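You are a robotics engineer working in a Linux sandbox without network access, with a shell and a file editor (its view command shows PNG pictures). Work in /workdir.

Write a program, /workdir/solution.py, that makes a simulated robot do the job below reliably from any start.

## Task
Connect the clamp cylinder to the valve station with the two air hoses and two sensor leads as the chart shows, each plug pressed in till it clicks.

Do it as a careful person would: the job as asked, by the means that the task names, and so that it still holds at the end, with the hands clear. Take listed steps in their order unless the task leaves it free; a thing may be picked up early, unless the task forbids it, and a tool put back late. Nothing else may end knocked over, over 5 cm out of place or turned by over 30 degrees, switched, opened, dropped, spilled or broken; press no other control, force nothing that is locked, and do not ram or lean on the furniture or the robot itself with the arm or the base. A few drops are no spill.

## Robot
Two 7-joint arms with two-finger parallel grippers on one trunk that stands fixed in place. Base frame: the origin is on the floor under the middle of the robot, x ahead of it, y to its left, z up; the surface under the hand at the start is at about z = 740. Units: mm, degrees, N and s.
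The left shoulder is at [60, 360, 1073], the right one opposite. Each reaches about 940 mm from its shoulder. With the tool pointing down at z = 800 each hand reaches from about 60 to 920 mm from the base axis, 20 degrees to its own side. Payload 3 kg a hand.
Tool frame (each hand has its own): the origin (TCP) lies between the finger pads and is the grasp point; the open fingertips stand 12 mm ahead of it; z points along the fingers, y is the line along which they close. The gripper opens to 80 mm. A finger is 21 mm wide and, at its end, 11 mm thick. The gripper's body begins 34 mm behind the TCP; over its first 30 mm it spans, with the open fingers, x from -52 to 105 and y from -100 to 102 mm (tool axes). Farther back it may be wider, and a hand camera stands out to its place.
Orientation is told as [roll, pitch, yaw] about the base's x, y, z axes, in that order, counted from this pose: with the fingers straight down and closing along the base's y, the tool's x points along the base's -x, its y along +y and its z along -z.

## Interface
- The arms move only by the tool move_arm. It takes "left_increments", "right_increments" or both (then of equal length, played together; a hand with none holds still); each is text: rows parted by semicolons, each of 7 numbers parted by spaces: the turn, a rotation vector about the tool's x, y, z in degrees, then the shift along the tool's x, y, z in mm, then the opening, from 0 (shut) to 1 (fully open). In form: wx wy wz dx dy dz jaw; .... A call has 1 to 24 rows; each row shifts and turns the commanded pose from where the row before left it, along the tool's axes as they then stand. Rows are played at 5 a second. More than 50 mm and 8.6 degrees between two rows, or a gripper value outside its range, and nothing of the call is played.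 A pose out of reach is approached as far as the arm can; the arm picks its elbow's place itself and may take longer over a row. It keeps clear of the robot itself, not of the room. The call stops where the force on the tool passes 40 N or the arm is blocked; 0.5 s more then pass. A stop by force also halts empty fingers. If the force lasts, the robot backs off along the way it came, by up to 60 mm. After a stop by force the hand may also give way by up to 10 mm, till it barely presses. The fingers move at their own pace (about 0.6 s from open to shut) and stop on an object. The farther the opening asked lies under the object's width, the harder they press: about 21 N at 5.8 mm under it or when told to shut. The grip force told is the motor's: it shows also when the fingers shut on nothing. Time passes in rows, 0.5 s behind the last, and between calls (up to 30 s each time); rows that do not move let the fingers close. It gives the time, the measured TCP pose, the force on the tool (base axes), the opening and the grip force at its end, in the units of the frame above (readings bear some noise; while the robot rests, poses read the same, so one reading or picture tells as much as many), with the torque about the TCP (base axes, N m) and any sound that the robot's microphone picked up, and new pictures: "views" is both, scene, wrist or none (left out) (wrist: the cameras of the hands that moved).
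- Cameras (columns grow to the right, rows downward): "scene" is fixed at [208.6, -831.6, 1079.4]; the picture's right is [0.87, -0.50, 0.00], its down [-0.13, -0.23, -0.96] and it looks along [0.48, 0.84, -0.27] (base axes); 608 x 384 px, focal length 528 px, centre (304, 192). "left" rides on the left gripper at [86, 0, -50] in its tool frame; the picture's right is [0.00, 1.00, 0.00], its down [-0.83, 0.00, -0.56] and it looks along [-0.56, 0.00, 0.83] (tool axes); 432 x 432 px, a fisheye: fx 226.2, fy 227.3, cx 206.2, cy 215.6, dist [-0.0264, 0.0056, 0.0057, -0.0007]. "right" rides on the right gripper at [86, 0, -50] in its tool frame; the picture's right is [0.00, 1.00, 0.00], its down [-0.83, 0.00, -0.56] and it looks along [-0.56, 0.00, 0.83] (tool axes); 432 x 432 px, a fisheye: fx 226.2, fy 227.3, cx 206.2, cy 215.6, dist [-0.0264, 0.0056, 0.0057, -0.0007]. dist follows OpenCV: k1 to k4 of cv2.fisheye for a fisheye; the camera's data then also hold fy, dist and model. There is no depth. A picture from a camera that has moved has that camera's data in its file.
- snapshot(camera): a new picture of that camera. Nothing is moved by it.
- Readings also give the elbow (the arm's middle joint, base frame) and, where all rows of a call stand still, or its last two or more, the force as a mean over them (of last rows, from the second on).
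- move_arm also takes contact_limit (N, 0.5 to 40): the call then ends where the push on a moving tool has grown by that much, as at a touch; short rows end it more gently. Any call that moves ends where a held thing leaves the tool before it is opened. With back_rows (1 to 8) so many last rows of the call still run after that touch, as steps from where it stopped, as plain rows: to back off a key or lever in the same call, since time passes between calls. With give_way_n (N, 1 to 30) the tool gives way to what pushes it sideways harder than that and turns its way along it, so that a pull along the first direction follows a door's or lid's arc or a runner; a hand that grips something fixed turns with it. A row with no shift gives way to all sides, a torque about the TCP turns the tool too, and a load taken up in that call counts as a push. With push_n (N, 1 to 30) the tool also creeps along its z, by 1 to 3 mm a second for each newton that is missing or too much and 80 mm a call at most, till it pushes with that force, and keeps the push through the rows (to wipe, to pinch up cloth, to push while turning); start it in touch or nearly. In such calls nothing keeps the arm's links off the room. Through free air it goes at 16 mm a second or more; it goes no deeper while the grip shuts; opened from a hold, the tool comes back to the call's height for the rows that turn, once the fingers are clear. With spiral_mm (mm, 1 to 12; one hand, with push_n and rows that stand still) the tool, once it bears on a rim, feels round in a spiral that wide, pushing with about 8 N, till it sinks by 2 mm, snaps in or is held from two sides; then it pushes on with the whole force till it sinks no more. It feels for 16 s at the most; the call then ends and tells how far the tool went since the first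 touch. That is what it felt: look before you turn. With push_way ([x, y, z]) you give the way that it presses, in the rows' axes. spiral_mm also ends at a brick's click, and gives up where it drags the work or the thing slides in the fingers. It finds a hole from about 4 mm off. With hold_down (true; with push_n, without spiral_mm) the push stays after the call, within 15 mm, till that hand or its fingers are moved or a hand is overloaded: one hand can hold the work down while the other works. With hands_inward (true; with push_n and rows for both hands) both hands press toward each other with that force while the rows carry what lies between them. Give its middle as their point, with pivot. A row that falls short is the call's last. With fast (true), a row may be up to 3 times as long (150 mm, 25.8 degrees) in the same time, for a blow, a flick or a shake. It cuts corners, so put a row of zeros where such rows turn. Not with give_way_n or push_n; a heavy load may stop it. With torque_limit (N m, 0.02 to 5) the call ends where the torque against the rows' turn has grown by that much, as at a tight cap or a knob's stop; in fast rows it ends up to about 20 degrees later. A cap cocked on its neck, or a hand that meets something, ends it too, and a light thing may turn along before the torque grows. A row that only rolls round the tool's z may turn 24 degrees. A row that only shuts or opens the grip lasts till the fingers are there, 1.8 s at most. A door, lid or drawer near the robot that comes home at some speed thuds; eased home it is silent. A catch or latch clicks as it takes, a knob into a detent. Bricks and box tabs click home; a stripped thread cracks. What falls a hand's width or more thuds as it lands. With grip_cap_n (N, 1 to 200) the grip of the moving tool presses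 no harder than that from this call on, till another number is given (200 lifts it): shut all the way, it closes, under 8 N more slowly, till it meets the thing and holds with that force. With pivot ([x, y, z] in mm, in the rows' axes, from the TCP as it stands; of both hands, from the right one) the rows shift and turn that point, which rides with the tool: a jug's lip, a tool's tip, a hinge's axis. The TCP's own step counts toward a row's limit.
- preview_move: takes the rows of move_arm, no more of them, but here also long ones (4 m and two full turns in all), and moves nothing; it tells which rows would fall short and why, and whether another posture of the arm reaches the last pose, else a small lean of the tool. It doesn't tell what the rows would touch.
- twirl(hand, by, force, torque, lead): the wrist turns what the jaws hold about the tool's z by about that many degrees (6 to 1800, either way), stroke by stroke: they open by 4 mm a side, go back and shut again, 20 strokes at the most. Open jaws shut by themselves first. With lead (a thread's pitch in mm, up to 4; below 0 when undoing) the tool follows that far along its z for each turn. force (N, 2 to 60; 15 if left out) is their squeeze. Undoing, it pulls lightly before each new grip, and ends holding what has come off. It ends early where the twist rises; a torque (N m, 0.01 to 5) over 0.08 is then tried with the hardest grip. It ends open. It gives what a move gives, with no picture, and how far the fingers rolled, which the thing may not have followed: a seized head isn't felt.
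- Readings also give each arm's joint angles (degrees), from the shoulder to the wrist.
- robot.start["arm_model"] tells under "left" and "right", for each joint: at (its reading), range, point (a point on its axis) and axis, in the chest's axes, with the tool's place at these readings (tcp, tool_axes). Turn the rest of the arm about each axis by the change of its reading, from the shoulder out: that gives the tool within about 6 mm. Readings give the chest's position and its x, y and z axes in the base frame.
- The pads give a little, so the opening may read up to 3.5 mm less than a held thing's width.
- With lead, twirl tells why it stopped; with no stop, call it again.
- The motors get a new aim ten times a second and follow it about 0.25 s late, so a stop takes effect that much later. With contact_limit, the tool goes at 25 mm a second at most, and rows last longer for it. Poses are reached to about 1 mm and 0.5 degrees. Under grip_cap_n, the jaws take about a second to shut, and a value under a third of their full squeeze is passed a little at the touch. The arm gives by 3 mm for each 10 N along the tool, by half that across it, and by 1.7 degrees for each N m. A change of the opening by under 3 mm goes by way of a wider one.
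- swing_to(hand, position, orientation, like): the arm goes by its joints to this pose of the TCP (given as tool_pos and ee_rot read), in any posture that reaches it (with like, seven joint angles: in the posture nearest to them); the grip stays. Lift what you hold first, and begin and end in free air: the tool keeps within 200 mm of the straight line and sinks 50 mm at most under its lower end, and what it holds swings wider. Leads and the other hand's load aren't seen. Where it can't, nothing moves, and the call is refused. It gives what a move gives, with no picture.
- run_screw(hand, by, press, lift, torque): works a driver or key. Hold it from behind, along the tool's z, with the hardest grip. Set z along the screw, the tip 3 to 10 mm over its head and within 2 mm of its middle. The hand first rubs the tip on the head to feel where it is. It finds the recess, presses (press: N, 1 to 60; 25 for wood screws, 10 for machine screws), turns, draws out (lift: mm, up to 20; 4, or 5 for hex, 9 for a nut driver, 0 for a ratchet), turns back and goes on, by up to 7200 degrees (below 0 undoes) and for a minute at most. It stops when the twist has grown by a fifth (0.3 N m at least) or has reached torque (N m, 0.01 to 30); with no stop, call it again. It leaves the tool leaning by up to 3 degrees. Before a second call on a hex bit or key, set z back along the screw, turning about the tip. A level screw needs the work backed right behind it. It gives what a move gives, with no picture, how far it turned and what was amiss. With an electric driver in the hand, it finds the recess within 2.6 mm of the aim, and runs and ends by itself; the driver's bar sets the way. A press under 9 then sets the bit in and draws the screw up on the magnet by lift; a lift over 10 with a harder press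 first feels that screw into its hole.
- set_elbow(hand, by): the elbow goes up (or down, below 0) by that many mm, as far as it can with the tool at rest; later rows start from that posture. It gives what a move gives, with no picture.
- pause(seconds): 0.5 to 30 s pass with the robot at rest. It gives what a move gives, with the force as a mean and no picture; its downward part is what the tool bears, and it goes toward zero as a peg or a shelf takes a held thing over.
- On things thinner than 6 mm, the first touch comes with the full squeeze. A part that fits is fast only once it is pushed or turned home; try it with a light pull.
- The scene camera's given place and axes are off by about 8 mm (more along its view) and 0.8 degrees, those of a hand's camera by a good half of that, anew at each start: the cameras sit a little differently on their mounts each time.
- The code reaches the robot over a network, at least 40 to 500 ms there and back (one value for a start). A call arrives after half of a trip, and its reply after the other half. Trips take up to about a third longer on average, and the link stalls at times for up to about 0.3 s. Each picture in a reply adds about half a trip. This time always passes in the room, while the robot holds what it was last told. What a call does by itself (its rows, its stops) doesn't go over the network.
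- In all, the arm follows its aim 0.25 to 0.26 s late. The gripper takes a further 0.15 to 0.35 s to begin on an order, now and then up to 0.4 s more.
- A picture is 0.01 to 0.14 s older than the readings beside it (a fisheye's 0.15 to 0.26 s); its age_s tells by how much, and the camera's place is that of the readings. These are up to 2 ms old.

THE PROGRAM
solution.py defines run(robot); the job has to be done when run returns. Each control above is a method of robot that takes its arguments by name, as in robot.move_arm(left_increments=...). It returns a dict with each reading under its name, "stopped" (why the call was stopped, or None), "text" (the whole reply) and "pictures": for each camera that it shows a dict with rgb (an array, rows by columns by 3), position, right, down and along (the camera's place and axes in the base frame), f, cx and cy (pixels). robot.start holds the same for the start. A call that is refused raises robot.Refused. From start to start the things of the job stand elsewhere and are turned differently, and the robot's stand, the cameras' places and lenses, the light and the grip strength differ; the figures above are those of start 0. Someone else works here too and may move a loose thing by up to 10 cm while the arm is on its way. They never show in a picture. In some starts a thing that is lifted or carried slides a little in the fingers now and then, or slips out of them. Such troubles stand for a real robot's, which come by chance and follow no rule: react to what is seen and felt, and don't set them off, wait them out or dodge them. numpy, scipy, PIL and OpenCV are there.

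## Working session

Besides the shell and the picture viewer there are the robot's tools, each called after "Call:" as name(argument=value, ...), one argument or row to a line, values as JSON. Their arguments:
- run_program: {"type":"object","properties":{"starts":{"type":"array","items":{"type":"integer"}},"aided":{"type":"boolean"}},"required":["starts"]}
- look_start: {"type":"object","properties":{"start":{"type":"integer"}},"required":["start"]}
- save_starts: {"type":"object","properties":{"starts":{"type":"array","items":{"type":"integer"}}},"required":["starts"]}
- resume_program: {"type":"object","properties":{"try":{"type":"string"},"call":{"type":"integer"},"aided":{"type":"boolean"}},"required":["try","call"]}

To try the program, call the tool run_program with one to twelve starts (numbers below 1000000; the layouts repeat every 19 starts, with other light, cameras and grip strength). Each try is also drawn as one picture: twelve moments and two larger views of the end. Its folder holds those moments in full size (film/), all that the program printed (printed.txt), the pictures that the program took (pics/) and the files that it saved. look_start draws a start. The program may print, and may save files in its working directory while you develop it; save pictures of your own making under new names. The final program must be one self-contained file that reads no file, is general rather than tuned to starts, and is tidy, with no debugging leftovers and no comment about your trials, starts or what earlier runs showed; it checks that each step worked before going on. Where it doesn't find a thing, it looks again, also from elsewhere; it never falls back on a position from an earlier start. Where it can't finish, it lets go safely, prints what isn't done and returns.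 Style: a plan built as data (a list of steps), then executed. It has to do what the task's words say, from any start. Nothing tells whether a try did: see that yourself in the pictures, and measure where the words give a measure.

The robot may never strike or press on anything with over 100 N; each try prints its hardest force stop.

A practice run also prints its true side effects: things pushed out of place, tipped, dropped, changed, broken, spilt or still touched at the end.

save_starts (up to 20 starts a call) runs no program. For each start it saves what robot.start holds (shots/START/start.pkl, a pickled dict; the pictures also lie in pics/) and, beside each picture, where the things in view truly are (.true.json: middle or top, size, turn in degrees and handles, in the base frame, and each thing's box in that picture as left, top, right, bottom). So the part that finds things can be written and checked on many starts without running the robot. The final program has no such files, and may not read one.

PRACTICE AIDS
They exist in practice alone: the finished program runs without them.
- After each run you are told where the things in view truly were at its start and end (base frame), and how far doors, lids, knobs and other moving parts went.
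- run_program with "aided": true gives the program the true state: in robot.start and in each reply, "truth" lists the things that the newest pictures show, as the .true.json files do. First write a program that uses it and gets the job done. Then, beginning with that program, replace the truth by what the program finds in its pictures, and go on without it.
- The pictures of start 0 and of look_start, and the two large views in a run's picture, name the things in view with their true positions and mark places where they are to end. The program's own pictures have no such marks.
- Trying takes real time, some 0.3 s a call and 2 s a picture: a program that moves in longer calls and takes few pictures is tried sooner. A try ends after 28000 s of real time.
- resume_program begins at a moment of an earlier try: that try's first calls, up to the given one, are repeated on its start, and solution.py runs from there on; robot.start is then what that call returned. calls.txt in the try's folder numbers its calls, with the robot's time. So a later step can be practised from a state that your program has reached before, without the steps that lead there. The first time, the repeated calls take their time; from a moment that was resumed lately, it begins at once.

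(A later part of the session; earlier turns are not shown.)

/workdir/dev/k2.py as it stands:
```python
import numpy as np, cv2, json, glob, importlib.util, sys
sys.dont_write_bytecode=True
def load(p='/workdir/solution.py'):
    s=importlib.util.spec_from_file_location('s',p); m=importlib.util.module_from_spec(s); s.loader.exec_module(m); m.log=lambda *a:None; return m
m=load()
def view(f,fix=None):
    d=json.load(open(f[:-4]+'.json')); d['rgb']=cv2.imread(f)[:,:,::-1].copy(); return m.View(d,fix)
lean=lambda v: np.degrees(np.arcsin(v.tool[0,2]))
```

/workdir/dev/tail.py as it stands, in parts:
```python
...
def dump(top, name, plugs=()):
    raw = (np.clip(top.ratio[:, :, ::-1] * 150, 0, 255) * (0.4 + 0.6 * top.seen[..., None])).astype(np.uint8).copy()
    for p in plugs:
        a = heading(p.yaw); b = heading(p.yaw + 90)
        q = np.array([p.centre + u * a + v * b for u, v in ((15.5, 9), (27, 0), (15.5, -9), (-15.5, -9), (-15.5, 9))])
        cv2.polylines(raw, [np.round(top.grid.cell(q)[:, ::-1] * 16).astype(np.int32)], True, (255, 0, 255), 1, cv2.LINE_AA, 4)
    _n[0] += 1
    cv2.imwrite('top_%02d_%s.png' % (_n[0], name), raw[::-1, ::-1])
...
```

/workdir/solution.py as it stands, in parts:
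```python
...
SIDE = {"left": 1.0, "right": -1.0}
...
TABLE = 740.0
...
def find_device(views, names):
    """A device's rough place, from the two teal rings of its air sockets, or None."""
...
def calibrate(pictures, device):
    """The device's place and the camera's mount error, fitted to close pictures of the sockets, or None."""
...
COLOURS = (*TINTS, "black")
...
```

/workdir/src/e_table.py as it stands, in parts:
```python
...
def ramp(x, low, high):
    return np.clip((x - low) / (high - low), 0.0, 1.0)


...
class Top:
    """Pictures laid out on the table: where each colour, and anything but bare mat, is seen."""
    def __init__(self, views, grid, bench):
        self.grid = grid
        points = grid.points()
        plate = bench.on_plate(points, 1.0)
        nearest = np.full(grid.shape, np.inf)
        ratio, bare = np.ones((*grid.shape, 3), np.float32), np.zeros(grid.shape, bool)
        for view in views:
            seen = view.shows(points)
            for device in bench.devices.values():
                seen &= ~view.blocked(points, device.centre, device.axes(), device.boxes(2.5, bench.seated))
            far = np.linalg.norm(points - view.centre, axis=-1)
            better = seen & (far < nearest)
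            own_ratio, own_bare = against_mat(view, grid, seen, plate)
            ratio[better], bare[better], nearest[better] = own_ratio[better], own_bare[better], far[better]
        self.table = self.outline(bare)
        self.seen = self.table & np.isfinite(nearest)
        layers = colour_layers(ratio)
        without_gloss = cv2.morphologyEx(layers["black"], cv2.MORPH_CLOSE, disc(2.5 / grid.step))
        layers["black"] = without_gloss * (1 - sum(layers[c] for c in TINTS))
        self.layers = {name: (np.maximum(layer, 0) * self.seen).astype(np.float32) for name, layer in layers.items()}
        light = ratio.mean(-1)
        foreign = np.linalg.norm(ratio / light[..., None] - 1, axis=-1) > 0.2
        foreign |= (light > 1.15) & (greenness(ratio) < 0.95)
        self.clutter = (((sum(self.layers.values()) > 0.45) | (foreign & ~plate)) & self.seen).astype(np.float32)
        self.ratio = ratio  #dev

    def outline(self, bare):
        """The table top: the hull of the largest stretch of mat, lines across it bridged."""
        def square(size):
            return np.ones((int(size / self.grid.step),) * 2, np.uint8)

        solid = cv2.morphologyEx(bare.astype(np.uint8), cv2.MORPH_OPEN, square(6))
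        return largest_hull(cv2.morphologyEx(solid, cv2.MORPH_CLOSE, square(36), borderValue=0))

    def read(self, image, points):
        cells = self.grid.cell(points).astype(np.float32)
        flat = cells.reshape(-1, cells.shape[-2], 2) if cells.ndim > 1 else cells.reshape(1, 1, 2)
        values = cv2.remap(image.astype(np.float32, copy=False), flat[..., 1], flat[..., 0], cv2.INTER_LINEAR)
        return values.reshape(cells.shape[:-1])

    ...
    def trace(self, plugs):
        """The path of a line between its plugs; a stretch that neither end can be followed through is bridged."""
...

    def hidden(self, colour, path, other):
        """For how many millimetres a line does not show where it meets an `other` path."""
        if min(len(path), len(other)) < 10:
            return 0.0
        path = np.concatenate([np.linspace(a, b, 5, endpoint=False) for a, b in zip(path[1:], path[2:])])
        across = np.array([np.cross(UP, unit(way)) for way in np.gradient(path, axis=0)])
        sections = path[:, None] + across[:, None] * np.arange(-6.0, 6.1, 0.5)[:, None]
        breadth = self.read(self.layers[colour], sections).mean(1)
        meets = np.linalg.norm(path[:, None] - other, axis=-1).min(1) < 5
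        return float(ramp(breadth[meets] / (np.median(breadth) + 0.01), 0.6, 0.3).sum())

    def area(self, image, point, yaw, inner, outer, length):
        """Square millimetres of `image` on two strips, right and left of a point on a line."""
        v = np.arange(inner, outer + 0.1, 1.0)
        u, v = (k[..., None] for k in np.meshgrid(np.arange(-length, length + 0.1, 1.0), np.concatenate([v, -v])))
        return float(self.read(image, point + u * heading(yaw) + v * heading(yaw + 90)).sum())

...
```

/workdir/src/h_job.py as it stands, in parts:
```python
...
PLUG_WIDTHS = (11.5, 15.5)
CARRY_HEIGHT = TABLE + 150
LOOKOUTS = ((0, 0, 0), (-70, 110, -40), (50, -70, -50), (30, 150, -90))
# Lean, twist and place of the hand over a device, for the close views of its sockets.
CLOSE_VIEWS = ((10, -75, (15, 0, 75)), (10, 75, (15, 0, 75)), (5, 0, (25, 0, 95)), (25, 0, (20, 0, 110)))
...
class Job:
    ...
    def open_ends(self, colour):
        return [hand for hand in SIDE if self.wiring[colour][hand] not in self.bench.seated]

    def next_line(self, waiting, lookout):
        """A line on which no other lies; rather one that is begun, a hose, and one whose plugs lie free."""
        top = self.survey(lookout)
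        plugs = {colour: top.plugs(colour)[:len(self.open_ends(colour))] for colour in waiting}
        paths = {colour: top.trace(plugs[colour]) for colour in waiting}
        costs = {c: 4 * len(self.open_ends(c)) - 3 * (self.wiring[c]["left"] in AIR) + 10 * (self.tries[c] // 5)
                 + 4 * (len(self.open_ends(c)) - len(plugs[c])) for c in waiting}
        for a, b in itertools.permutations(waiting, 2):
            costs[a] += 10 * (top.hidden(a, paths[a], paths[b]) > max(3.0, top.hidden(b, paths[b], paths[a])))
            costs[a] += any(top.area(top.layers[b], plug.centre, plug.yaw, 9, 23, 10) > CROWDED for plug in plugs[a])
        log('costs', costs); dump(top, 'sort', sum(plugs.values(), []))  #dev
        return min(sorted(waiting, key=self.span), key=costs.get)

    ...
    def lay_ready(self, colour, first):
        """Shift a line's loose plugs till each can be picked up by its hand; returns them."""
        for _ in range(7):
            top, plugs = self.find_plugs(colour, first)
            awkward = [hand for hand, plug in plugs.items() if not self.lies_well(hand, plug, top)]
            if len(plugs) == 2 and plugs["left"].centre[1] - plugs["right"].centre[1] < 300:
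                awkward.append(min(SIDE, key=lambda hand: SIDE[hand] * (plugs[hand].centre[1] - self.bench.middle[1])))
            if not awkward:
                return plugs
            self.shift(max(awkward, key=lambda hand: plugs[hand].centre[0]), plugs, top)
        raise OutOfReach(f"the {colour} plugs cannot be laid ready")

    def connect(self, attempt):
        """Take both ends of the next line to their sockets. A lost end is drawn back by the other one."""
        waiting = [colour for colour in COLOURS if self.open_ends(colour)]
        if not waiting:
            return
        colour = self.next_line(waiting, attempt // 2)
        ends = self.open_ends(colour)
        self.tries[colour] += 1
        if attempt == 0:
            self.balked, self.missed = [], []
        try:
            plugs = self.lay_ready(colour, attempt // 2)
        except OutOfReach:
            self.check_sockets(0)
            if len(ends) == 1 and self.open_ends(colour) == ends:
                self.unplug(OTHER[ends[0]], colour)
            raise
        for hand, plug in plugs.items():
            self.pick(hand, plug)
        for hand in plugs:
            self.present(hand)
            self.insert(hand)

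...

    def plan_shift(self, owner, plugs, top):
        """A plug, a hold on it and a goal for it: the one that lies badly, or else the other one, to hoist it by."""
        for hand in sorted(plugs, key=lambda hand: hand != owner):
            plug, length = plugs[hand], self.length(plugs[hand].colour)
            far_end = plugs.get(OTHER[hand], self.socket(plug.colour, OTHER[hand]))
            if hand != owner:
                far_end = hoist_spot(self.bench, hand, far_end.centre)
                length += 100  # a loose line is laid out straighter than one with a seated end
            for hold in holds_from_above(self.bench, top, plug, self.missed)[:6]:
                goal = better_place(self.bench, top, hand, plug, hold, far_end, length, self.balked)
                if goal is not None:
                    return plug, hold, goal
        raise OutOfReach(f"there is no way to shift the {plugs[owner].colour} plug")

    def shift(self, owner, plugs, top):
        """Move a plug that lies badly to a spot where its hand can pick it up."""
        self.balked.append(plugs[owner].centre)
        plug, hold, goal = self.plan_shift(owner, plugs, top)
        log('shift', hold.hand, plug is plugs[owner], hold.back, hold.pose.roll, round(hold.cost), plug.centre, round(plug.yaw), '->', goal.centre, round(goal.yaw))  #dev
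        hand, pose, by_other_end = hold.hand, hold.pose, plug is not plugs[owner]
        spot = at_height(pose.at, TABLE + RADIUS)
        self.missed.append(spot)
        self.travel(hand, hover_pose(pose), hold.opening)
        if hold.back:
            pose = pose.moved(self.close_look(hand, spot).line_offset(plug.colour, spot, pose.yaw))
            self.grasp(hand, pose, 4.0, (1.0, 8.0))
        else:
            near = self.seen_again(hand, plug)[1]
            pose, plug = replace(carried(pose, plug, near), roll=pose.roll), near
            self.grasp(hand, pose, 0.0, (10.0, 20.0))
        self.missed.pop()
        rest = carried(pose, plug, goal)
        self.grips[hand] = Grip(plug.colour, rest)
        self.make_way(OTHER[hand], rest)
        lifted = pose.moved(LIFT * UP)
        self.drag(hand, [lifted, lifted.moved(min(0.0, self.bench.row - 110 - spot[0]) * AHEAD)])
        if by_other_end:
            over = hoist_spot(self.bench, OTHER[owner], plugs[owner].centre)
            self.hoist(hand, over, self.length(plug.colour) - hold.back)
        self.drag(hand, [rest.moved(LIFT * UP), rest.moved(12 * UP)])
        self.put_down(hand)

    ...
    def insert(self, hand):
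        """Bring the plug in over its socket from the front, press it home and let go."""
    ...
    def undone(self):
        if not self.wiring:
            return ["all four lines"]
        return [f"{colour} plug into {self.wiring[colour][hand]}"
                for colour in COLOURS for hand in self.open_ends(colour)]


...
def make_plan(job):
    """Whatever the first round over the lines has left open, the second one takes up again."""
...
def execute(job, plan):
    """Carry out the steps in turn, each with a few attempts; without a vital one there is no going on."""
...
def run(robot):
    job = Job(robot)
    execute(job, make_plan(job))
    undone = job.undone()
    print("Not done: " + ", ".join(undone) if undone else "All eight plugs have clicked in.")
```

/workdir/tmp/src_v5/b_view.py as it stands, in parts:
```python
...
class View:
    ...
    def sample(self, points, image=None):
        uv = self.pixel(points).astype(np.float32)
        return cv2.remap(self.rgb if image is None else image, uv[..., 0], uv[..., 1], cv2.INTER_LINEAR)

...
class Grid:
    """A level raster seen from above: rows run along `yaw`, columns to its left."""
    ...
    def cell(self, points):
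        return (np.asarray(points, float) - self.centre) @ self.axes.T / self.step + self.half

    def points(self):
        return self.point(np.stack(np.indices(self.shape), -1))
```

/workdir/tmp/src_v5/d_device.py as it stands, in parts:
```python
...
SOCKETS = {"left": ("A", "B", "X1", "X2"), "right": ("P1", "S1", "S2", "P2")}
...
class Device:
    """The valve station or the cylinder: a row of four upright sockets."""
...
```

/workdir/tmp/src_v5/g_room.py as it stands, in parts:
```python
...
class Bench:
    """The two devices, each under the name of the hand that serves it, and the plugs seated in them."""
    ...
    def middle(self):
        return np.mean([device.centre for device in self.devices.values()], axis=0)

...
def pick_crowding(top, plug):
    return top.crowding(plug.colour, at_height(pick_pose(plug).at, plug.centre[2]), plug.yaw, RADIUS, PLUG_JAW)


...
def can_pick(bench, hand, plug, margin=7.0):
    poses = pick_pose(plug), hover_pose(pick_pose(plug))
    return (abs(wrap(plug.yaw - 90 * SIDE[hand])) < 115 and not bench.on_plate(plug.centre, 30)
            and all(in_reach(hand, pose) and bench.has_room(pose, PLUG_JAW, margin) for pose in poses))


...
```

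```bash
cd /workdir && cat > dev/s2.py <<'E'
import sys; sys.path.insert(0,'/workdir/dev')
from k2 import *
D='/workdir/runs/029_start117/pics/'
b=m.Bench(); b.devices={'left':m.Device(m.SOCKETS['left'],(715,100,790)),'right':m.Device(m.SOCKETS['right'],(715,-180,790))}
def top(a,c,seated):
    b.seated=seated
    near,far=290.0,b.row+110
    g=m.Grid(((near+far)/2,b.middle[1]+60,747),((far-near)/2,560),1.0)
    return m.Top([view(D+a),view(D+c)],g,b)
ims=[]
for a,c in (('242_left.png','243_right.png'),('295_left.png','296_right.png'),('335_left.png','336_right.png')):
    t=top(a,c,{})
    cols=m.COLOURS
    plugs={k:t.plugs(k)[:2] for k in cols}; paths={k:t.trace(plugs[k]) for k in cols}
    print(a,{k:[(p.centre[:2].round().tolist(),round(p.yaw),round(p.score,2)) for p in v] for k,v in plugs.items()},{k:len(v) for k,v in paths.items()})
    print(' yellow hidden',t.hidden('yellow',paths['yellow'],paths['black']),'black hidden',t.hidden('black',paths['black'],paths['yellow']))
    v=[view(D+a),view(D+c)]; P=t.grid.points()
    im=np.where((P[...,1]>30)[...,None],v[0].sample(P),v[1].sample(P))
    ims.append(im[::-1,::-1,::-1][80:470,150:1000])
cv2.imwrite('/workdir/tmp/s2.png',np.vstack(ims))
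E
python3 dev/s2.py
```

```text
242_left.png {'red': [], 'blue': [([776.0, -267.0], 164, 0.55)], 'yellow': [([425.0, -198.0], -102, 0.99), ([532.0, 309.0], 76, 0.95)], 'black': [([505.0, -161.0], -100, 0.89), ([470.0, 253.0], 98, 0.79)]} {'red': 0, 'blue': 3, 'yellow': 97, 'black': 76}
 yellow hidden 12.969802856445312 black hidden 13.419178009033203
295_left.png {'red': [], 'blue': [([778.0, -268.0], 178, 0.56)], 'yellow': [([782.0, -208.0], -178, 0.75)], 'black': [([609.0, -169.0], -132, 0.94), ([550.0, 198.0], 120, 0.73)]} {'red': 0, 'blue': 3, 'yellow': 2, 'black': 75}
 yellow hidden 0.0 black hidden 0.0
335_left.png {'red': [], 'blue': [], 'yellow': [([782.0, -207.0], -180, 0.75)], 'black': [([515.0, -153.0], -144, 0.94), ([530.0, 173.0], 132, 0.77)]} {'red': 0, 'blue': 0, 'yellow': 2, 'black': 75}
 yellow hidden 0.0 black hidden 0.0
```

View /workdir/tmp/s2.png

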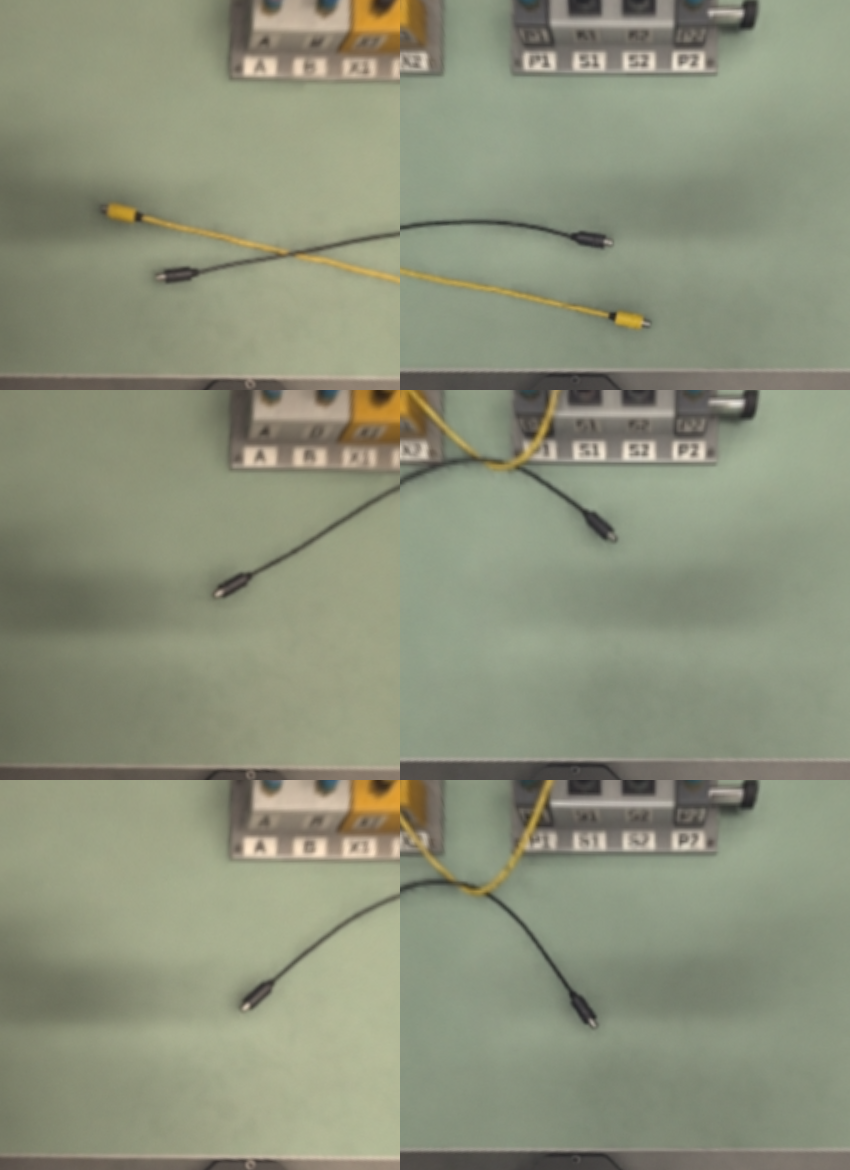

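```bash
cd /workdir && nproc && ls runs | sed 's/_start.*//' | sort | uniq -c | tr '\n' ' ' && sed -n 60,113p src/d_device.py && cat dev/r2.py | head -40
```

```text
2
      1 002       1 003       1 004       6 005       1 006       1 007       3 008      12 009       1 010       1 011       1 012       3 013      12 014      12 015       1 016       4 017       3 018       1 019      12 020       1 021      12 022       1 023       2 024      12 025      12 026       4 027      12 028      12 029         offsets = [Device(names, np.zeros(3), yaw).socket(name)[:2] / grid.step for name in names if name in AIR]
        score = np.minimum(*(np.roll(teal, -offset.round().astype(int), (0, 1)) for offset in offsets))
        if score.max() > 1.1 * best:
            best, found = score.max(), Device(names, grid.point(np.unravel_index(score.argmax(), score.shape)), yaw)
    return found


def find_hole(view, guess, air, reach):
    """The pixel of a socket's hole within `reach` mm of `guess`, or None."""
    grid = Grid(guess, (reach + 8, reach + 8), 0.25)
    patch = view.sample(grid.points()).astype(np.float32)
    r = np.hypot(*(np.indices((57, 57)) - 28)) * grid.step
    if air:
        image, model = patch[..., 2] - patch[..., 0], 1.0 * (r > 3.6)
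    else:
        image, model = patch.mean(-1), 1.0 * (r > 4.0) + 0.8 * (abs(r - 4.6) < 0.5)
    model = cv2.GaussianBlur(model.astype(np.float32), (0, 0), 2.5)
    score = cv2.matchTemplate(image, model, cv2.TM_CCOEFF_NORMED, mask=(r < 7).astype(np.float32))
    score = np.nan_to_num(score, posinf=0.0, neginf=0.0)
    i, j = np.unravel_index(score.argmax(), score.shape)
    if score[i, j] < 0.8 or not (0 < i < score.shape[0] - 1 and 0 < j < score.shape[1] - 1):
        return None
    cell = [k + 28 + 0.5 * (a - c) / (a - 2 * b + c - 1e-9)
            for k, (a, b, c) in ((i, score[i - 1:i + 2, j]), (j, score[i, j - 1:j + 2]))]
    return view.pixel(grid.point(cell))


def calibrate(pictures, device):
    """The device's place and the camera's mount error, fitted to close pictures of the sockets, or None."""
    spread = np.array([0.009] * 3 + [7.0] * 3 + [30.0, 30.0, 1.0, 5.0])
    prior = np.array([0.0] * 6 + [*device.centre, device.yaw])
    x = prior

    def errors(x, seen):
        views = [View(p, x[:6]) for p in pictures]
        model = Device(device.names, x[6:9], x[9])
        return np.array([views[i].pixel(model.socket(name)) - pixel for i, name, pixel in seen]).reshape(-1, 2)

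    for reach in (14, 4):
        model, seen = Device(device.names, x[6:9], x[9]), []
        for i, picture in enumerate(pictures):
            view = View(picture, x[:6])
            for name in device.names:
                if unit(view.centre - model.socket(name))[2] > 0.55:
                    pixel = find_hole(view, model.socket(name), name in AIR, reach)
                    if pixel is not None:
                        seen.append((i, name, pixel))
        fit = least_squares(lambda x: np.concatenate([errors(x, seen).ravel() / 0.3, (x - prior) / spread]),
                            x, x_scale=spread, loss="soft_l1")
        x = fit.x
    misses = np.linalg.norm(errors(x, seen), axis=1)
    doubt = np.sqrt(np.diag(np.linalg.inv(fit.jac.T @ fit.jac)))
    good = (misses < 1.0).sum() >= 7 and np.median(misses) < 0.7 and doubt[6:8].max() < 0.6
    return (Device(device.names, x[6:9], x[9]), x[:6]) if good else None


def run(robot):
    job = Job(robot); A = job.arms; rng = np.random.default_rng(1)
    NORMAL = [10, 0, 0, 120, 0, 60, 10]
    def J(h): return np.round(A.state[h + '_joint angles']).astype(int).tolist(), np.round(A.state[h + '_elbow']).astype(int).tolist(), A.state['time_s']
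    def place(row, y):
        job.bench.devices = {'left': Device(SOCKETS['left'], (row, y, 790)), 'right': Device(SOCKETS['right'], (row, y - 280, 790))}
    def swing(h, p):
        A.note(robot.swing_to(hand=h, position=p.at.tolist(), orientation=[p.roll, -p.lean, p.yaw], like=NORMAL))
    place(665, 100)
    job.withdraw()
    for h in SIDE:
        log(h, 'lookout', J(h)); swing(h, job.lookout(h)); log(h, 'swung', J(h))
    first = True
    for h in SIDE:
        for n in range(40):
            row, y = rng.choice([665, 715, 765, 815]), rng.choice([-50, 0, 50, 100, 150]); place(row, y)
            while True:
                plug = Plug('red', np.array([rng.uniform(380, row - 30), y - 70 + SIDE[h] * rng.uniform(120, 420), 747]), SIDE[h] * (90 + rng.uniform(-60, 60)))
                if can_pick(job.bench, h, plug): break
            pp = pick_pose(plug); name = rng.choice(SOCKETS[h])
            seat = Pose(job.bench.devices[h].socket(name) + (-9, 0, 15), 0, 45)
            lifted = Pose(pp.at + 75 * UP + 25 * heading(pp.yaw), pp.yaw)
            way = [hover_pose(pp).raised(910), hover_pose(pp), pp, lifted, lifted.raised(890), seat.moved(-70 * AHEAD).raised(890), seat.moved(24 * UP), seat]
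            last, rows = A.pose(h), []
            for p in way:
                p = unwound(h, p); back = last.axes.T
                rows.append([*Rotation.from_matrix(back @ p.axes).as_rotvec(degrees=True), *(back @ (p.at - last.at))]); last = p
            try:
                r = robot.preview_move(**{h + '_increments': A.text(h, rows)})
                log('pre', h, row, y, name, plug.centre[:2].round(), round(plug.yaw), r['text'][:420] if not first else (list(r), r['text'])); first = False
            except robot.Refused as e: log('refused', str(e))
    for h, row, y, name, c, yaw in (('left', 665, 100, 'X2', (520, 250), 95), ('right', 665, 100, 'P1', (450, -200), -100), ('right', 665, 100, 'P2', (600, -300), -60), ('left', 665, 100, 'A', (420, 300), 130)):
        place(row, y); pp = pick_pose(Plug('red', np.array([*c, 747.]), yaw)).moved(60 * UP)
        seat = Pose(job.bench.devices[h].socket(name) + (-9, 0, 60), 0, 45)
        try:
            for tag, p in (('hover', pp.moved(60 * UP)), ('pick', pp), ('lifted', Pose(pp.at + 75 * UP, pp.yaw)), ('ready', seat.moved(-70 * AHEAD).raised(890)), ('seat', seat), ('back', seat.moved(40 * UP - 110 * AHEAD))):
                A.go({h: [p]}); log(h, tag, J(h))
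        except Trouble as t: log('T', str(t), J(h), A.state['text'][-300:])
```

```bash
cd /workdir && cat > dev/s3.py <<'E'
import sys; sys.path.insert(0,'/workdir/dev')
from k2 import *
import os,pickle,itertools
from multiprocessing import Pool
cv2.setNumThreads(1)
def pic(f):
    d=json.load(open(f[:-4]+'.json')); d['rgb']=cv2.imread(f)[:,:,::-1].copy(); return d
def one(D):
    try:
        fs=sorted(glob.glob(D+'/pics/*.png'),key=lambda f:int(os.path.basename(f).split('_')[0]))
        fs=[f for f in fs if not os.path.basename(f).startswith('000')]
        num=lambda f:int(os.path.basename(f).split('_')[0])
        vs=[view(f) for f in fs[:2]]
        b=m.Bench(); fix={}
        for h,sl in (('left',fs[2:6]),('right',fs[6:10])):
            d=m.find_device(vs,m.SOCKETS[h]); b.devices[h],fix[h]=m.calibrate([pic(f) for f in sl],d)
        out=[]; last=None; n=0
        for a,c in zip(fs[10:],fs[11:]):
            if not(a.endswith('left.png') and c.endswith('right.png') and num(c)==num(a)+1): continue
            v=[view(a,fix['left']),view(c,fix['right'])]
            if v[0].centre[2]<1070: continue
            n+=1
            if n>9 : break
            near,far=290.0,b.row+110
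            t=m.Top(v,m.Grid(((near+far)/2,b.middle[1]+60,747),((far-near)/2,560),1.0),b)
            plugs={k:[p for p in t.plugs(k) if p.centre[0]<b.row+20 and p.score>0.6][:2] for k in m.COLOURS}
            plugs={k:p for k,p in plugs.items() if len(p)==2}
            if len(plugs)<2: break
            key=np.array([p.centre for k in plugs for p in sorted(plugs[k],key=lambda p:p.centre[1])])
            if last is not None and last.shape==key.shape and abs(last-key).max()<8: continue
            last=key
            paths={k:t.trace(plugs[k]) for k in plugs}
            pairs=[(x,y) for x,y in itertools.combinations(plugs,2) if min(len(paths[x]),len(paths[y]))>=10 and np.linalg.norm(paths[x][:,None]-paths[y],axis=-1).min()<5]
            if pairs:
                P=t.grid.points()
                out.append(dict(run=os.path.basename(D),call=num(a),pairs=pairs,paths=paths,plugs={k:[(p.centre,p.yaw) for p in v_] for k,v_ in plugs.items()},grid=(t.grid.centre,t.grid.half),ratio=t.ratio.astype(np.float16),layers={k:(255*l).astype(np.uint8) for k,l in t.layers.items()}))
        pickle.dump(out,open('/workdir/tmp/cross/'+os.path.basename(D)+'.pkl','wb'))
        return D,len(out)
    except Exception as e:
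        import traceback; return D,traceback.format_exc()[-200:]
if __name__=='__main__':
    import importlib.util
    os.makedirs('/workdir/tmp/cross',exist_ok=True)
    Ds=[d for r in ('029','028','026','025','022','020') for d in sorted(glob.glob('/workdir/runs/%s_start*'%r))]
    with Pool(2) as p:
        for r in p.imap(one,Ds): print(os.path.basename(r[0]),r[1],end='; ',flush=True)
E
cat src/*.py dev/tail.py > tmp/devsol.py; sed -i "s#^def load(p='/workdir/solution.py')#def load(p='/workdir/tmp/devsol.py')#" dev/k2.py; df -h /workdir | tail -1; time OMP_NUM_THREADS=1 timeout 570 python3 dev/s3.py
```

```text
/dev/vda        252G  3.3G   78G   4% /
029_start113 5; 029_start114 6; 029_start115 1; 029_start116 4; 029_start117 7; 029_start118 2; 029_start119 2; 029_start120 6; 029_start121 2; 029_start122 7; 029_start123 0; 029_start124 1; 028_start101 5; 028_start102 2; 028_start103 4; 028_start104 0; 028_start105 1; 028_start106 5; 028_start107 1; 028_start108 3; 028_start109 3; 028_start110 1; 028_start111 1; 028_start112 5; 026_start100 2; 026_start89 3; 026_start90 3; 026_start91 1; 026_start92 1; 026_start93 5; 026_start94 3; 026_start95 6; 026_start96 1; 
real	9m30.019s
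user	0m0.840s
sys	0m0.128s
```

```bash
cd /workdir && sed -i "s#    with Pool(2) as p:#    Ds=[d for d in Ds if not os.path.exists('/workdir/tmp/cross/'+os.path.basename(d)+'.pkl')]\n    with Pool(1) as p:#" dev/s3.py && (OMP_NUM_THREADS=1 nohup python3 dev/s3.py > tmp/s3.log 2>&1 &) ; cat > dev/s4.py <<'E'
import sys; sys.path.insert(0,'/workdir/dev')
from k2 import *
import pickle,os
def tops():
    for f in sorted(glob.glob('/workdir/tmp/cross/*.pkl')):
        try: L=pickle.load(open(f,'rb'))
        except Exception: continue
        for e in L:
            t=m.Top.__new__(m.Top); t.grid=m.Grid(e['grid'][0],e['grid'][1],1.0); t.ratio=e['ratio'].astype(np.float32)
            t.layers={k:l.astype(np.float32)/255 for k,l in e['layers'].items()}
            yield e,t
def fine(path): return np.concatenate([np.linspace(a,b,5,endpoint=False) for a,b in zip(path[1:],path[2:])])
def rd(t,P): return np.stack([t.read(np.ascontiguousarray(t.ratio[...,k]),P) for k in range(3)],-1)
def centre_measure(t,pa,pb):
    A,B=fine(pa),fine(pb)
    d=np.linalg.norm(A[:,None]-B,axis=-1)
    da,db=d.min(1),d.min(0)
    i=da.argmin(); X=A[i]
    ca=np.median(rd(t,A[(da>7)&(np.linalg.norm(A-X,axis=1)<np.sort(np.linalg.norm(A-X,axis=1)[da>7])[:40].max()+.1)]),0)
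    cb=np.median(rd(t,B[(db>7)&(np.linalg.norm(B-X,axis=1)<np.sort(np.linalg.norm(B-X,axis=1)[db>7])[:40].max()+.1)]),0)
    ta=(rd(t,A[da<5])-cb)@(ca-cb)/np.sum((ca-cb)**2)
    tb=(rd(t,B[db<5])-ca)@(cb-ca)/np.sum((ca-cb)**2)
    return ta.min(),tb.min(),X,da.min()
if __name__=='__main__':
    R=[]
    for e,t in tops():
        for a,b in e['pairs']:
            pa,pb=e['paths'][a],e['paths'][b]
            ha,hb=t.hidden(a,pa,pb),t.hidden(b,pb,pa)
            ta,tb,X,dm=centre_measure(t,pa,pb)
            c=t.grid.cell(X).round().astype(int)
            pad=np.pad(t.ratio,((40,40),(60,60),(0,0)))
            patch=pad[c[0]+40-20:c[0]+40+20,c[1]+60-40:c[1]+60+40]
            R.append(dict(run=e['run'],call=e['call'],a=a,b=b,ha=ha,hb=hb,ta=ta,tb=tb,dm=dm,patch=patch,X=X))
    pickle.dump(R,open('/workdir/tmp/R.pkl','wb')); print(len(R))
    from collections import Counter
    C=Counter()
    for r in R:
        old='b' if r['ha']>max(3,r['hb']) else 'a' if r['hb']>max(3,r['ha']) else '-'
        new='a' if r['ta']>r['tb'] else 'b'
        C[r['a'],r['b'],old,new]+=1
    for k in sorted(C): print(k,C[k])
E
OMP_NUM_THREADS=1 python3 dev/s4.py
```

```text
144
('blue', 'black', 'a', 'a') 7
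('blue', 'yellow', 'a', 'a') 20
('red', 'black', 'a', 'a') 11
('red', 'blue', 'a', 'a') 14
('red', 'blue', 'b', 'b') 15
('red', 'yellow', '-', 'a') 2
('red', 'yellow', 'a', 'a') 37
('yellow', 'black', 'a', 'a') 19
('yellow', 'black', 'a', 'b') 1
('yellow', 'black', 'b', 'b') 18
```

```bash
cd /workdir && cat > dev/s5.py <<'E'
import pickle,numpy as np,cv2
R=pickle.load(open('/workdir/tmp/R.pkl','rb'))
R.sort(key=lambda r:abs(r['ta']-r['tb']))
for r in R[:12]: print(r['run'],r['call'],r['a'],r['b'],'h %.1f %.1f'%(r['ha'],r['hb']),'t %.2f %.2f'%(r['ta'],r['tb']),'d %.1f'%r['dm'])
print('yellow/black:')
for r in R:
    if (r['a'],r['b'])==('yellow','black'): print(r['run'][4:],r['call'],'h %.1f %.1f'%(r['ha'],r['hb']),'t %.2f %.2f'%(r['ta'],r['tb']),end=' | ')
ims=[]
for r in R[:24]:
    im=cv2.resize(np.clip(r['patch'][::-1,::-1,::-1]*150,0,255).astype(np.uint8),None,fx=3,fy=3,interpolation=cv2.INTER_CUBIC)
    cv2.putText(im,'%s %s'%(r['run'][9:],r['a'] if r['ta']>r['tb'] else r['b']),(3,14),0,0.5,(255,255,255),1)
    ims.append(im)
cv2.imwrite('/workdir/tmp/s5.png',np.vstack([np.hstack(ims[i:i+4]) for i in range(0,24,4)]))
E
python3 dev/s5.py
```

```text
029_start122 161 yellow black h 45.0 48.3 t -0.16 -0.39 d 0.2
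028_start112 172 red yellow h 0.0 0.0 t 0.80 0.48 d 3.6
026_start93 174 red yellow h 0.0 0.0 t 0.78 0.42 d 3.8
029_start122 252 yellow black h 48.0 49.1 t -0.02 -0.49 d 0.3
029_start120 216 yellow black h 0.0 21.6 t 0.71 0.23 d 0.4
028_start101 45 yellow black h 0.0 20.7 t 0.71 0.13 d 0.4
026_start100 200 red black h 0.0 64.7 t 0.64 0.05 d 0.3
029_start122 73 red yellow h 0.0 10.7 t 0.65 -0.06 d 0.3
029_start122 275 yellow black h 0.0 71.6 t 0.68 -0.03 d 0.1
028_start109 73 red blue h 0.3 27.0 t 0.78 0.07 d 0.5
029_start120 48 red blue h 0.1 28.0 t 0.80 0.07 d 0.4
028_start101 72 yellow black h 0.0 21.7 t 0.80 0.07 d 0.2
yellow/black:
start122 161 h 45.0 48.3 t -0.16 -0.39 | start122 252 h 48.0 49.1 t -0.02 -0.49 | start120 216 h 0.0 21.6 t 0.71 0.23 | start101 45 h 0.0 20.7 t 0.71 0.13 | start122 275 h 0.0 71.6 t 0.68 -0.03 | start101 72 h 0.0 21.7 t 0.80 0.07 | start120 155 h 0.0 22.2 t 0.85 0.12 | start101 202 h 0.0 20.6 t 0.81 0.07 | start120 131 h 0.0 21.6 t 0.87 0.10 | start117 242 h 13.2 14.1 t -0.03 0.77 | start106 45 h 0.0 14.4 t 0.88 0.07 | start95 153 h 9.9 0.0 t 0.03 0.86 | start101 128 h 0.0 21.3 t 0.90 0.07 | start120 75 h 0.0 21.7 t 0.86 0.02 | start114 227 h 10.2 0.0 t 0.03 0.88 | start106 206 h 0.0 14.1 t 0.89 0.05 | start95 223 h 9.4 0.0 t 0.01 0.86 | start120 48 h 0.0 24.1 t 0.89 0.04 | start117 75 h 15.7 13.3 t -0.03 0.83 | start117 48 h 14.3 14.2 t 0.00 0.86 | start95 45 h 10.0 0.0 t 0.05 0.92 | start114 176 h 8.9 0.0 t 0.02 0.89 | start101 152 h 0.0 20.6 t 0.87 -0.01 | start114 74 h 9.3 0.0 t -0.01 0.89 | start117 193 h 14.1 12.0 t -0.01 0.94 | start106 72 h 0.0 14.5 t 0.89 -0.07 | start95 172 h 9.5 0.1 t -0.05 0.93 | start120 193 h 0.0 23.0 t 0.95 -0.05 | start117 96 h 15.5 10.2 t -0.08 0.92 | start114 45 h 9.0 0.1 t -0.04 0.97 | start106 150 h 0.0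 13.5 t 0.93 -0.09 | start117 150 h 14.9 7.2 t -0.07 0.96 | start114 132 h 9.2 0.0 t -0.08 0.96 | start114 157 h 8.7 0.0 t -0.11 0.96 | start106 95 h 0.0 14.2 t 0.94 -0.14 | start95 72 h 10.0 0.0 t -0.14 0.94 | start117 174 h 15.1 8.2 t -0.09 0.98 | start95 129 h 10.5 0.0 t -0.22 0.95 | 
```

View /workdir/tmp/s5.png

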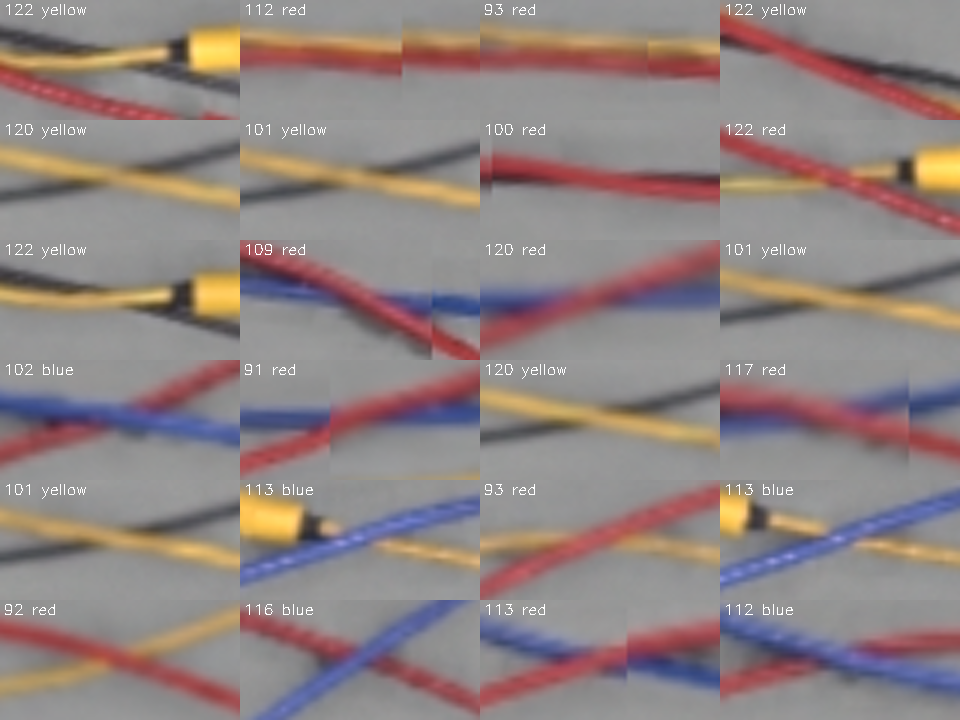

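```bash
cd /workdir && python3 - <<'E'
import re
p='src/e_table.py'; s=open(p).read()
old=s[s.index("    def hidden(self, colour, path, other):"):s.index("    def area(self, image")]
new='''    def hidden(self, path, other):
        """For how many millimetres the middle of a line shows the colour of an `other` one that it meets."""
        if min(len(path), len(other)) < 10:
            return 0.0
        path = np.concatenate([np.linspace(a, b, 5, endpoint=False) for a, b in zip(path[1:], path[2:])])
        shown, foreign = (np.stack([self.read(channel, points) for channel in cv2.split(self.ratio)], -1)
                          for points in (path, other))
        own = np.median(shown, axis=0)
        contrast = np.median(foreign, axis=0) - own
        meets = np.linalg.norm(path[:, None] - other, axis=-1).min(1) < 5
        return float(ramp((shown[meets] - own) @ contrast / (contrast @ contrast + 0.01), 0.4, 0.7).sum())

'''
s=s.replace(old,new)
s=s.replace("        self.ratio = ratio  #dev\n","")
s=s.replace("        self.table = self.outline(bare)\n","        self.ratio, self.table = ratio, self.outline(bare)\n")
open(p,'w').write(s)
p='src/h_job.py'; s=open(p).read()
s=s.replace("costs[a] += 10 * (top.hidden(a, paths[a], paths[b]) > max(3.0, top.hidden(b, paths[b], paths[a])))","costs[a] += 10 * (top.hidden(paths[a], paths[b]) > max(1.5, top.hidden(paths[b], paths[a])))")
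open(p,'w').write(s)
E
cp tmp/devsol.py tmp/devsol_old.py; cat src/*.py dev/tail.py > tmp/devsol_new.py
cat > dev/s6.py <<'E'
import sys; sys.path.insert(0,'/workdir/dev')
from s4 import *
import k2
n=k2.load('/workdir/tmp/devsol_new.py')
R=[]
for e,t in tops():
    for a,b in e['pairs']:
        pa,pb=e['paths'][a],e['paths'][b]
        ha,hb=t.hidden(a,pa,pb),t.hidden(b,pb,pa)
        ta,tb,X,dm=centre_measure(t,pa,pb)
        na,nb=n.Top.hidden(t,pa,pb),n.Top.hidden(t,pb,pa)
        R.append((e['run'],e['call'],a,b,ha,hb,ta,tb,na,nb,dm))
print(len(R))
dec=lambda x,y,th:'b' if x>max(th,y) else 'a' if y>max(th,x) else '-'
for r in R:
    old,ref,new=dec(r[4],r[5],3),'a' if r[6]>r[7] else 'b',dec(r[8],r[9],1.5)
    if len({old,ref,new})>1 or min(r[8],r[9])>0.5 or max(r[8],r[9])<4: print(*r[:4],old,ref,new,np.round(r[4:],1))
E
cat tmp/s3.log; echo; OMP_NUM_THREADS=1 python3 dev/s6.py
```

```text
026_start97 4; 
151
026_start93 174 red yellow - a a [ 0.   0.   0.8  0.4  0.  13.7  3.8]
028_start112 172 red yellow - a a [ 0.   0.   0.8  0.5  0.  11.   3.6]
029_start117 242 yellow black a b b [13.2 14.1 -0.   0.8  9.8  0.   0.4]
029_start122 161 yellow black a a b [45.  48.3 -0.2 -0.4 31.2 17.5  0.2]
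029_start122 252 yellow black a a b [48.  49.1 -0.  -0.5 31.9 17.2  0.3]
```

```bash
cd /workdir && cat > dev/s7.py <<'E'
import sys; sys.path.insert(0,'/workdir/dev')
from k2 import *
import os
D='/workdir/runs/029_start117/pics/'
fs=sorted(glob.glob(D+'*.png'),key=lambda f:int(os.path.basename(f).split('_')[0]))
num=lambda f:int(os.path.basename(f).split('_')[0])
b=m.Bench(); b.devices={'left':m.Device(m.SOCKETS['left'],(715,100,790)),'right':m.Device(m.SOCKETS['right'],(715,-180,790))}
b.seated=dict(A='red',P1='red',B='blue',P2='blue',X1='yellow',S2='yellow')
n=0
for a,c in zip(fs,fs[1:]):
    if num(a)<298 or not(a.endswith('left.png') and c.endswith('right.png') and num(c)==num(a)+1): continue
    n+=1
    if n>22: break
    near,far=290.0,b.row+110
    t=m.Top([view(a),view(c)],m.Grid(((near+far)/2,b.middle[1]+60,747),((far-near)/2,560),1.0),b)
    P=sorted(t.plugs('black')[:2],key=lambda p:-p.centre[1])
    print(num(a),[(p.centre[:2].round().astype(int).tolist(),round(p.yaw),'can',bool(m.can_pick(b,h,p)),'crowd',round(m.pick_crowding(t,p))) for h,p in zip(m.SIDE,P)],'dy',round(P[0].centre[1]-P[-1].centre[1]))
E
OMP_NUM_THREADS=1 python3 dev/s7.py
```

```text
299 [([550, 198], 120, 'can', False, 'crowd', 0), ([610, -168], -132, 'can', False, 'crowd', 0)] dy 366
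317 [([556, 180], 116, 'can', False, 'crowd', 0), ([509, -155], -150, 'can', False, 'crowd', 0)] dy 335
335 [([530, 173], 132, 'can', False, 'crowd', 0), ([515, -153], -144, 'can', False, 'crowd', 0)] dy 326
354 [([502, 174], 136, 'can', False, 'crowd', 0), ([526, -148], -144, 'can', False, 'crowd', 0)] dy 323
372 [([510, 162], 134, 'can', False, 'crowd', 0), ([505, -154], -148, 'can', False, 'crowd', 0)] dy 316
391 [([498, 170], 138, 'can', False, 'crowd', 0), ([522, -148], -146, 'can', False, 'crowd', 0)] dy 318
409 [([504, 160], 132, 'can', False, 'crowd', 0), ([499, -154], -150, 'can', False, 'crowd', 0)] dy 314
449 [([492, 170], 138, 'can', False, 'crowd', 0), ([521, -147], -146, 'can', False, 'crowd', 0)] dy 317
453 [([492, 169], 138, 'can', False, 'crowd', 0), ([521, -147], -146, 'can', False, 'crowd', 0)] dy 317
471 [([499, 158], 134, 'can', False, 'crowd', 0), ([510, -160], -146, 'can', False, 'crowd', 0)] dy 319
488 [([512, 147], 134, 'can', False, 'crowd', 0), ([494, -164], -152, 'can', False, 'crowd', 0)] dy 311
507 [([479, 158], 140, 'can', False, 'crowd', 0), ([521, -155], -146, 'can', False, 'crowd', 0)] dy 312
525 [([477, 155], 142, 'can', False, 'crowd', 0), ([562, -186], -126, 'can', False, 'crowd', 0)] dy 341
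542 [([482, 147], 132, 'can', True, 'crowd', 0), ([538, -189], -136, 'can', False, 'crowd', 0)] dy 336
560 [([490, 138], 138, 'can', False, 'crowd', 0), ([511, -182], -142, 'can', False, 'crowd', 0)] dy 320
599 [([501, 126], 138, 'can', False, 'crowd', 0), ([492, -183], -146, 'can', False, 'crowd', 0)] dy 309
603 [([502, 125], 138, 'can', False, 'crowd', 0), ([492, -184], -146, 'can', False, 'crowd', 0)] dy 308
621 [([469, 140], 144, 'can', False, 'crowd', 0), ([515, -172], -142, 'can', False, 'crowd', 0)] dy 312
638 [([489, 121], 146, 'can', False, 'crowd', 0), ([495, -183], -144, 'can', False, 'crowd', 0)] dy 304
656 [([476, 145], 143, 'can', False, 'crowd', 0), ([515, -173], -142, 'can', False, 'crowd', 0)] dy 318
673 [([498, 123], 140, 'can', False, 'crowd', 0), ([490, -188], -144, 'can', False, 'crowd', 0)] dy 311
691 [([468, 141], 142, 'can', True, 'crowd', 0), ([519, -174], -142, 'can', False, 'crowd', 0)] dy 316
```

```bash
cd /workdir && for f in runs/02[02568-9]_start*/printed.txt; do echo "$(grep -c '^connect' $f)"; done | sort -n | uniq -c | tr '\n' ';'; echo; python3 - <<'E'
p='src/h_job.py'; s=open(p).read()
def rep(a,b):
    global s
    assert s.count(a)==1,a
    s=s.replace(a,b)
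rep('''        """Shift a line's loose plugs till each can be picked up by its hand; returns them."""
        for _ in range(7):
''','''        """Shift a line's loose plugs till each can be picked up by its hand; returns them.

        A line that several shifts have not put right is taken to be caught in another one, and is drawn out.
        """
        for shifts in range(7):
''')
rep('''            self.shift(max(awkward, key=lambda hand: plugs[hand].centre[0]), plugs, top)
''','''            self.shift(max(awkward, key=lambda hand: plugs[hand].centre[0]), plugs, top, caught=shifts == 4)
''')
rep('''    def plan_shift(self, owner, plugs, top):
        """A plug, a hold on it and a goal for it: the one that lies badly, or else the other one, to hoist it by."""
        for hand in sorted(plugs, key=lambda hand: hand != owner):
''','''    def plan_shift(self, owner, plugs, top, caught):
        """A plug, a hold on it and a goal for it: the one that lies badly, or else the other one, to hoist it by."""
        for hand in sorted(plugs, key=lambda hand: hand != owner, reverse=caught):
''')
rep('''    def shift(self, owner, plugs, top):
''','''    def shift(self, owner, plugs, top, caught):
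''')
rep('self.plan_shift(owner, plugs, top)\n','self.plan_shift(owner, plugs, top, caught)\n')
rep('''        waiting = [colour for colour in COLOURS if self.open_ends(colour)]
''','''        waiting = [colour for colour in COLOURS if self.open_ends(colour) and self.tries[colour] < MOST_TRIES]
''')
rep('''CARRY_HEIGHT = TABLE + 150
''','''CARRY_HEIGHT = TABLE + 150
MOST_TRIES = 18  # for one line
''')
open(p,'w').write(s)
E
cat > dev/mkres.py <<'E'
import sys; sys.path.insert(0,'/workdir/dev')
from s3 import *
D=sys.argv[1]; done=sys.argv[2].split(',') if len(sys.argv)>2 and sys.argv[2] else []
fs=sorted(glob.glob(D+'/pics/*.png'),key=lambda f:int(os.path.basename(f).split('_')[0]))
fs=[f for f in fs if not os.path.basename(f).startswith('000')]
vs=[view(f) for f in fs[:2]]
o='\n\ndef run(robot):\n    job = Job(robot)\n'
for h,sl in (('left',fs[2:6]),('right',fs[6:10])):
    d,fix=m.calibrate([pic(f) for f in sl],m.find_device(vs,m.SOCKETS[h]))
    o+=f"    job.bench.devices['{h}'] = Device(SOCKETS['{h}'], {d.centre.tolist()}, {float(d.yaw)}); job.arms.fix['{h}'] = np.array({fix.tolist()})\n"
o+="    job.wiring = {c: dict(left=a, right=b) for c, a, b in (('red','A','P1'),('blue','B','P2'),('yellow','X1','S2'),('black','X2','S1'))}\n"
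o+=f"    job.bench.seated = {{job.wiring[c][h]: c for c in {done} for h in SIDE}}\n"
o+="    plan = make_plan(job)\n    execute(job, plan[4:5] * (4 - len(job.bench.seated) // 2) + plan[-2:])\n    print(job.undone())\n"
open('/workdir/tmp/res_tail.py','w').write(o)
E
python3 dev/mkres.py runs/029_start117 red,blue,yellow && cat src/*.py dev/tail.py tmp/res_tail.py > solution.py && python3 -m py_compile solution.py; rm -rf __pycache__; cat tmp/res_tail.py | cut -c1-170; sed -n 290,297p runs/029_start117/calls.txt; pkill -f dev/s3.py
```

```text
     36 0;     11 1;      7 2;      6 3;      5 4;      2 5;      2 6;      1 24;      1 26;      1 30;


def run(robot):
    job = Job(robot)
    job.bench.devices['left'] = Device(SOCKETS['left'], [714.5321159706733, 100.0888245780056, 790.2517542821137], 0.26567257360257424); job.arms.fix['left'] = np.array([
    job.bench.devices['right'] = Device(SOCKETS['right'], [715.4910957914233, -180.85438777471873, 790.1003119142741], -0.011430000197068624); job.arms.fix['right'] = np.
    job.wiring = {c: dict(left=a, right=b) for c, a, b in (('red','A','P1'),('blue','B','P2'),('yellow','X1','S2'),('black','X2','S1'))}
    job.bench.seated = {job.wiring[c][h]: c for c in ['red', 'blue', 'yellow'] for h in SIDE}
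    plan = make_plan(job)
    execute(job, plan[4:5] * (4 - len(job.bench.seated) // 2) + plan[-2:])
    print(job.undone())
290 679.1 s move_arm
291 681.9 s move_arm
292 683.2 s pause
293 683.5 s snapshot
294 685.6 s move_arm
295 688.0 s move_arm
296 689.8 s move_arm
297 691.7 s move_arm
```

Call:
resume_program(
  try="029_start117",
  call=294,
)

```text
start 117: the program ran to its end; ended at 1156 s after 213 calls; force stops 0; side effects: none; picture: runs/030_start117/film.png
truly, at the start (base frame, mm): air hose middle [655.0, 41.0, 745.0]; hose plug middle [670.0, 302.0, 747.0], turned -4.0 degrees; hose plug middle [608.0, -216.0, 747.0], turned 169.0 degrees; air hose middle [627.0, -24.0, 743.0]; hose plug middle [579.0, 284.0, 747.0], turned -4.0 degrees; hose plug middle [662.0, -333.0, 747.0], turned -1.0 degrees; sensor lead middle [475.0, 58.0, 743.0]; sensor plug middle [532.0, 312.0, 747.0], turned -23.0 degrees; sensor plug middle [419.0, -196.0, 747.0], turned -23.0 degrees; sensor lead middle [504.0, 49.0, 745.0]; sensor plug middle [470.0, 256.0, 747.0], turned 8.0 degrees; sensor plug middle [500.0, -158.0, 747.0], turned 171.0 degrees
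truly, at the end (base frame, mm): air hose middle [720.0, 35.0, 922.0]; hose plug middle [715.0, 175.0, 801.0], turned 22.0 degrees; hose plug middle [715.0, -105.0, 801.0], turned 156.0 degrees; air hose middle [716.0, -65.0, 935.0]; hose plug middle [715.0, 125.0, 801.0], turned 1.0 degrees; hose plug middle [715.0, -255.0, 801.0], turned -175.0 degrees; sensor lead middle [694.0, -60.0, 790.0]; sensor plug middle [715.0, 75.0, 803.0], turned -1.0 degrees; sensor plug middle [715.0, -205.0, 803.0], turned -180.0 degrees; sensor lead middle [715.0, -67.0, 909.0]; sensor plug middle [714.0, 25.0, 803.0], turned -96.0 degrees; sensor plug middle [715.0, -155.0, 803.0], turned -91.0 degrees
connect line 1: the black plugs cannot be laid ready
[]
```

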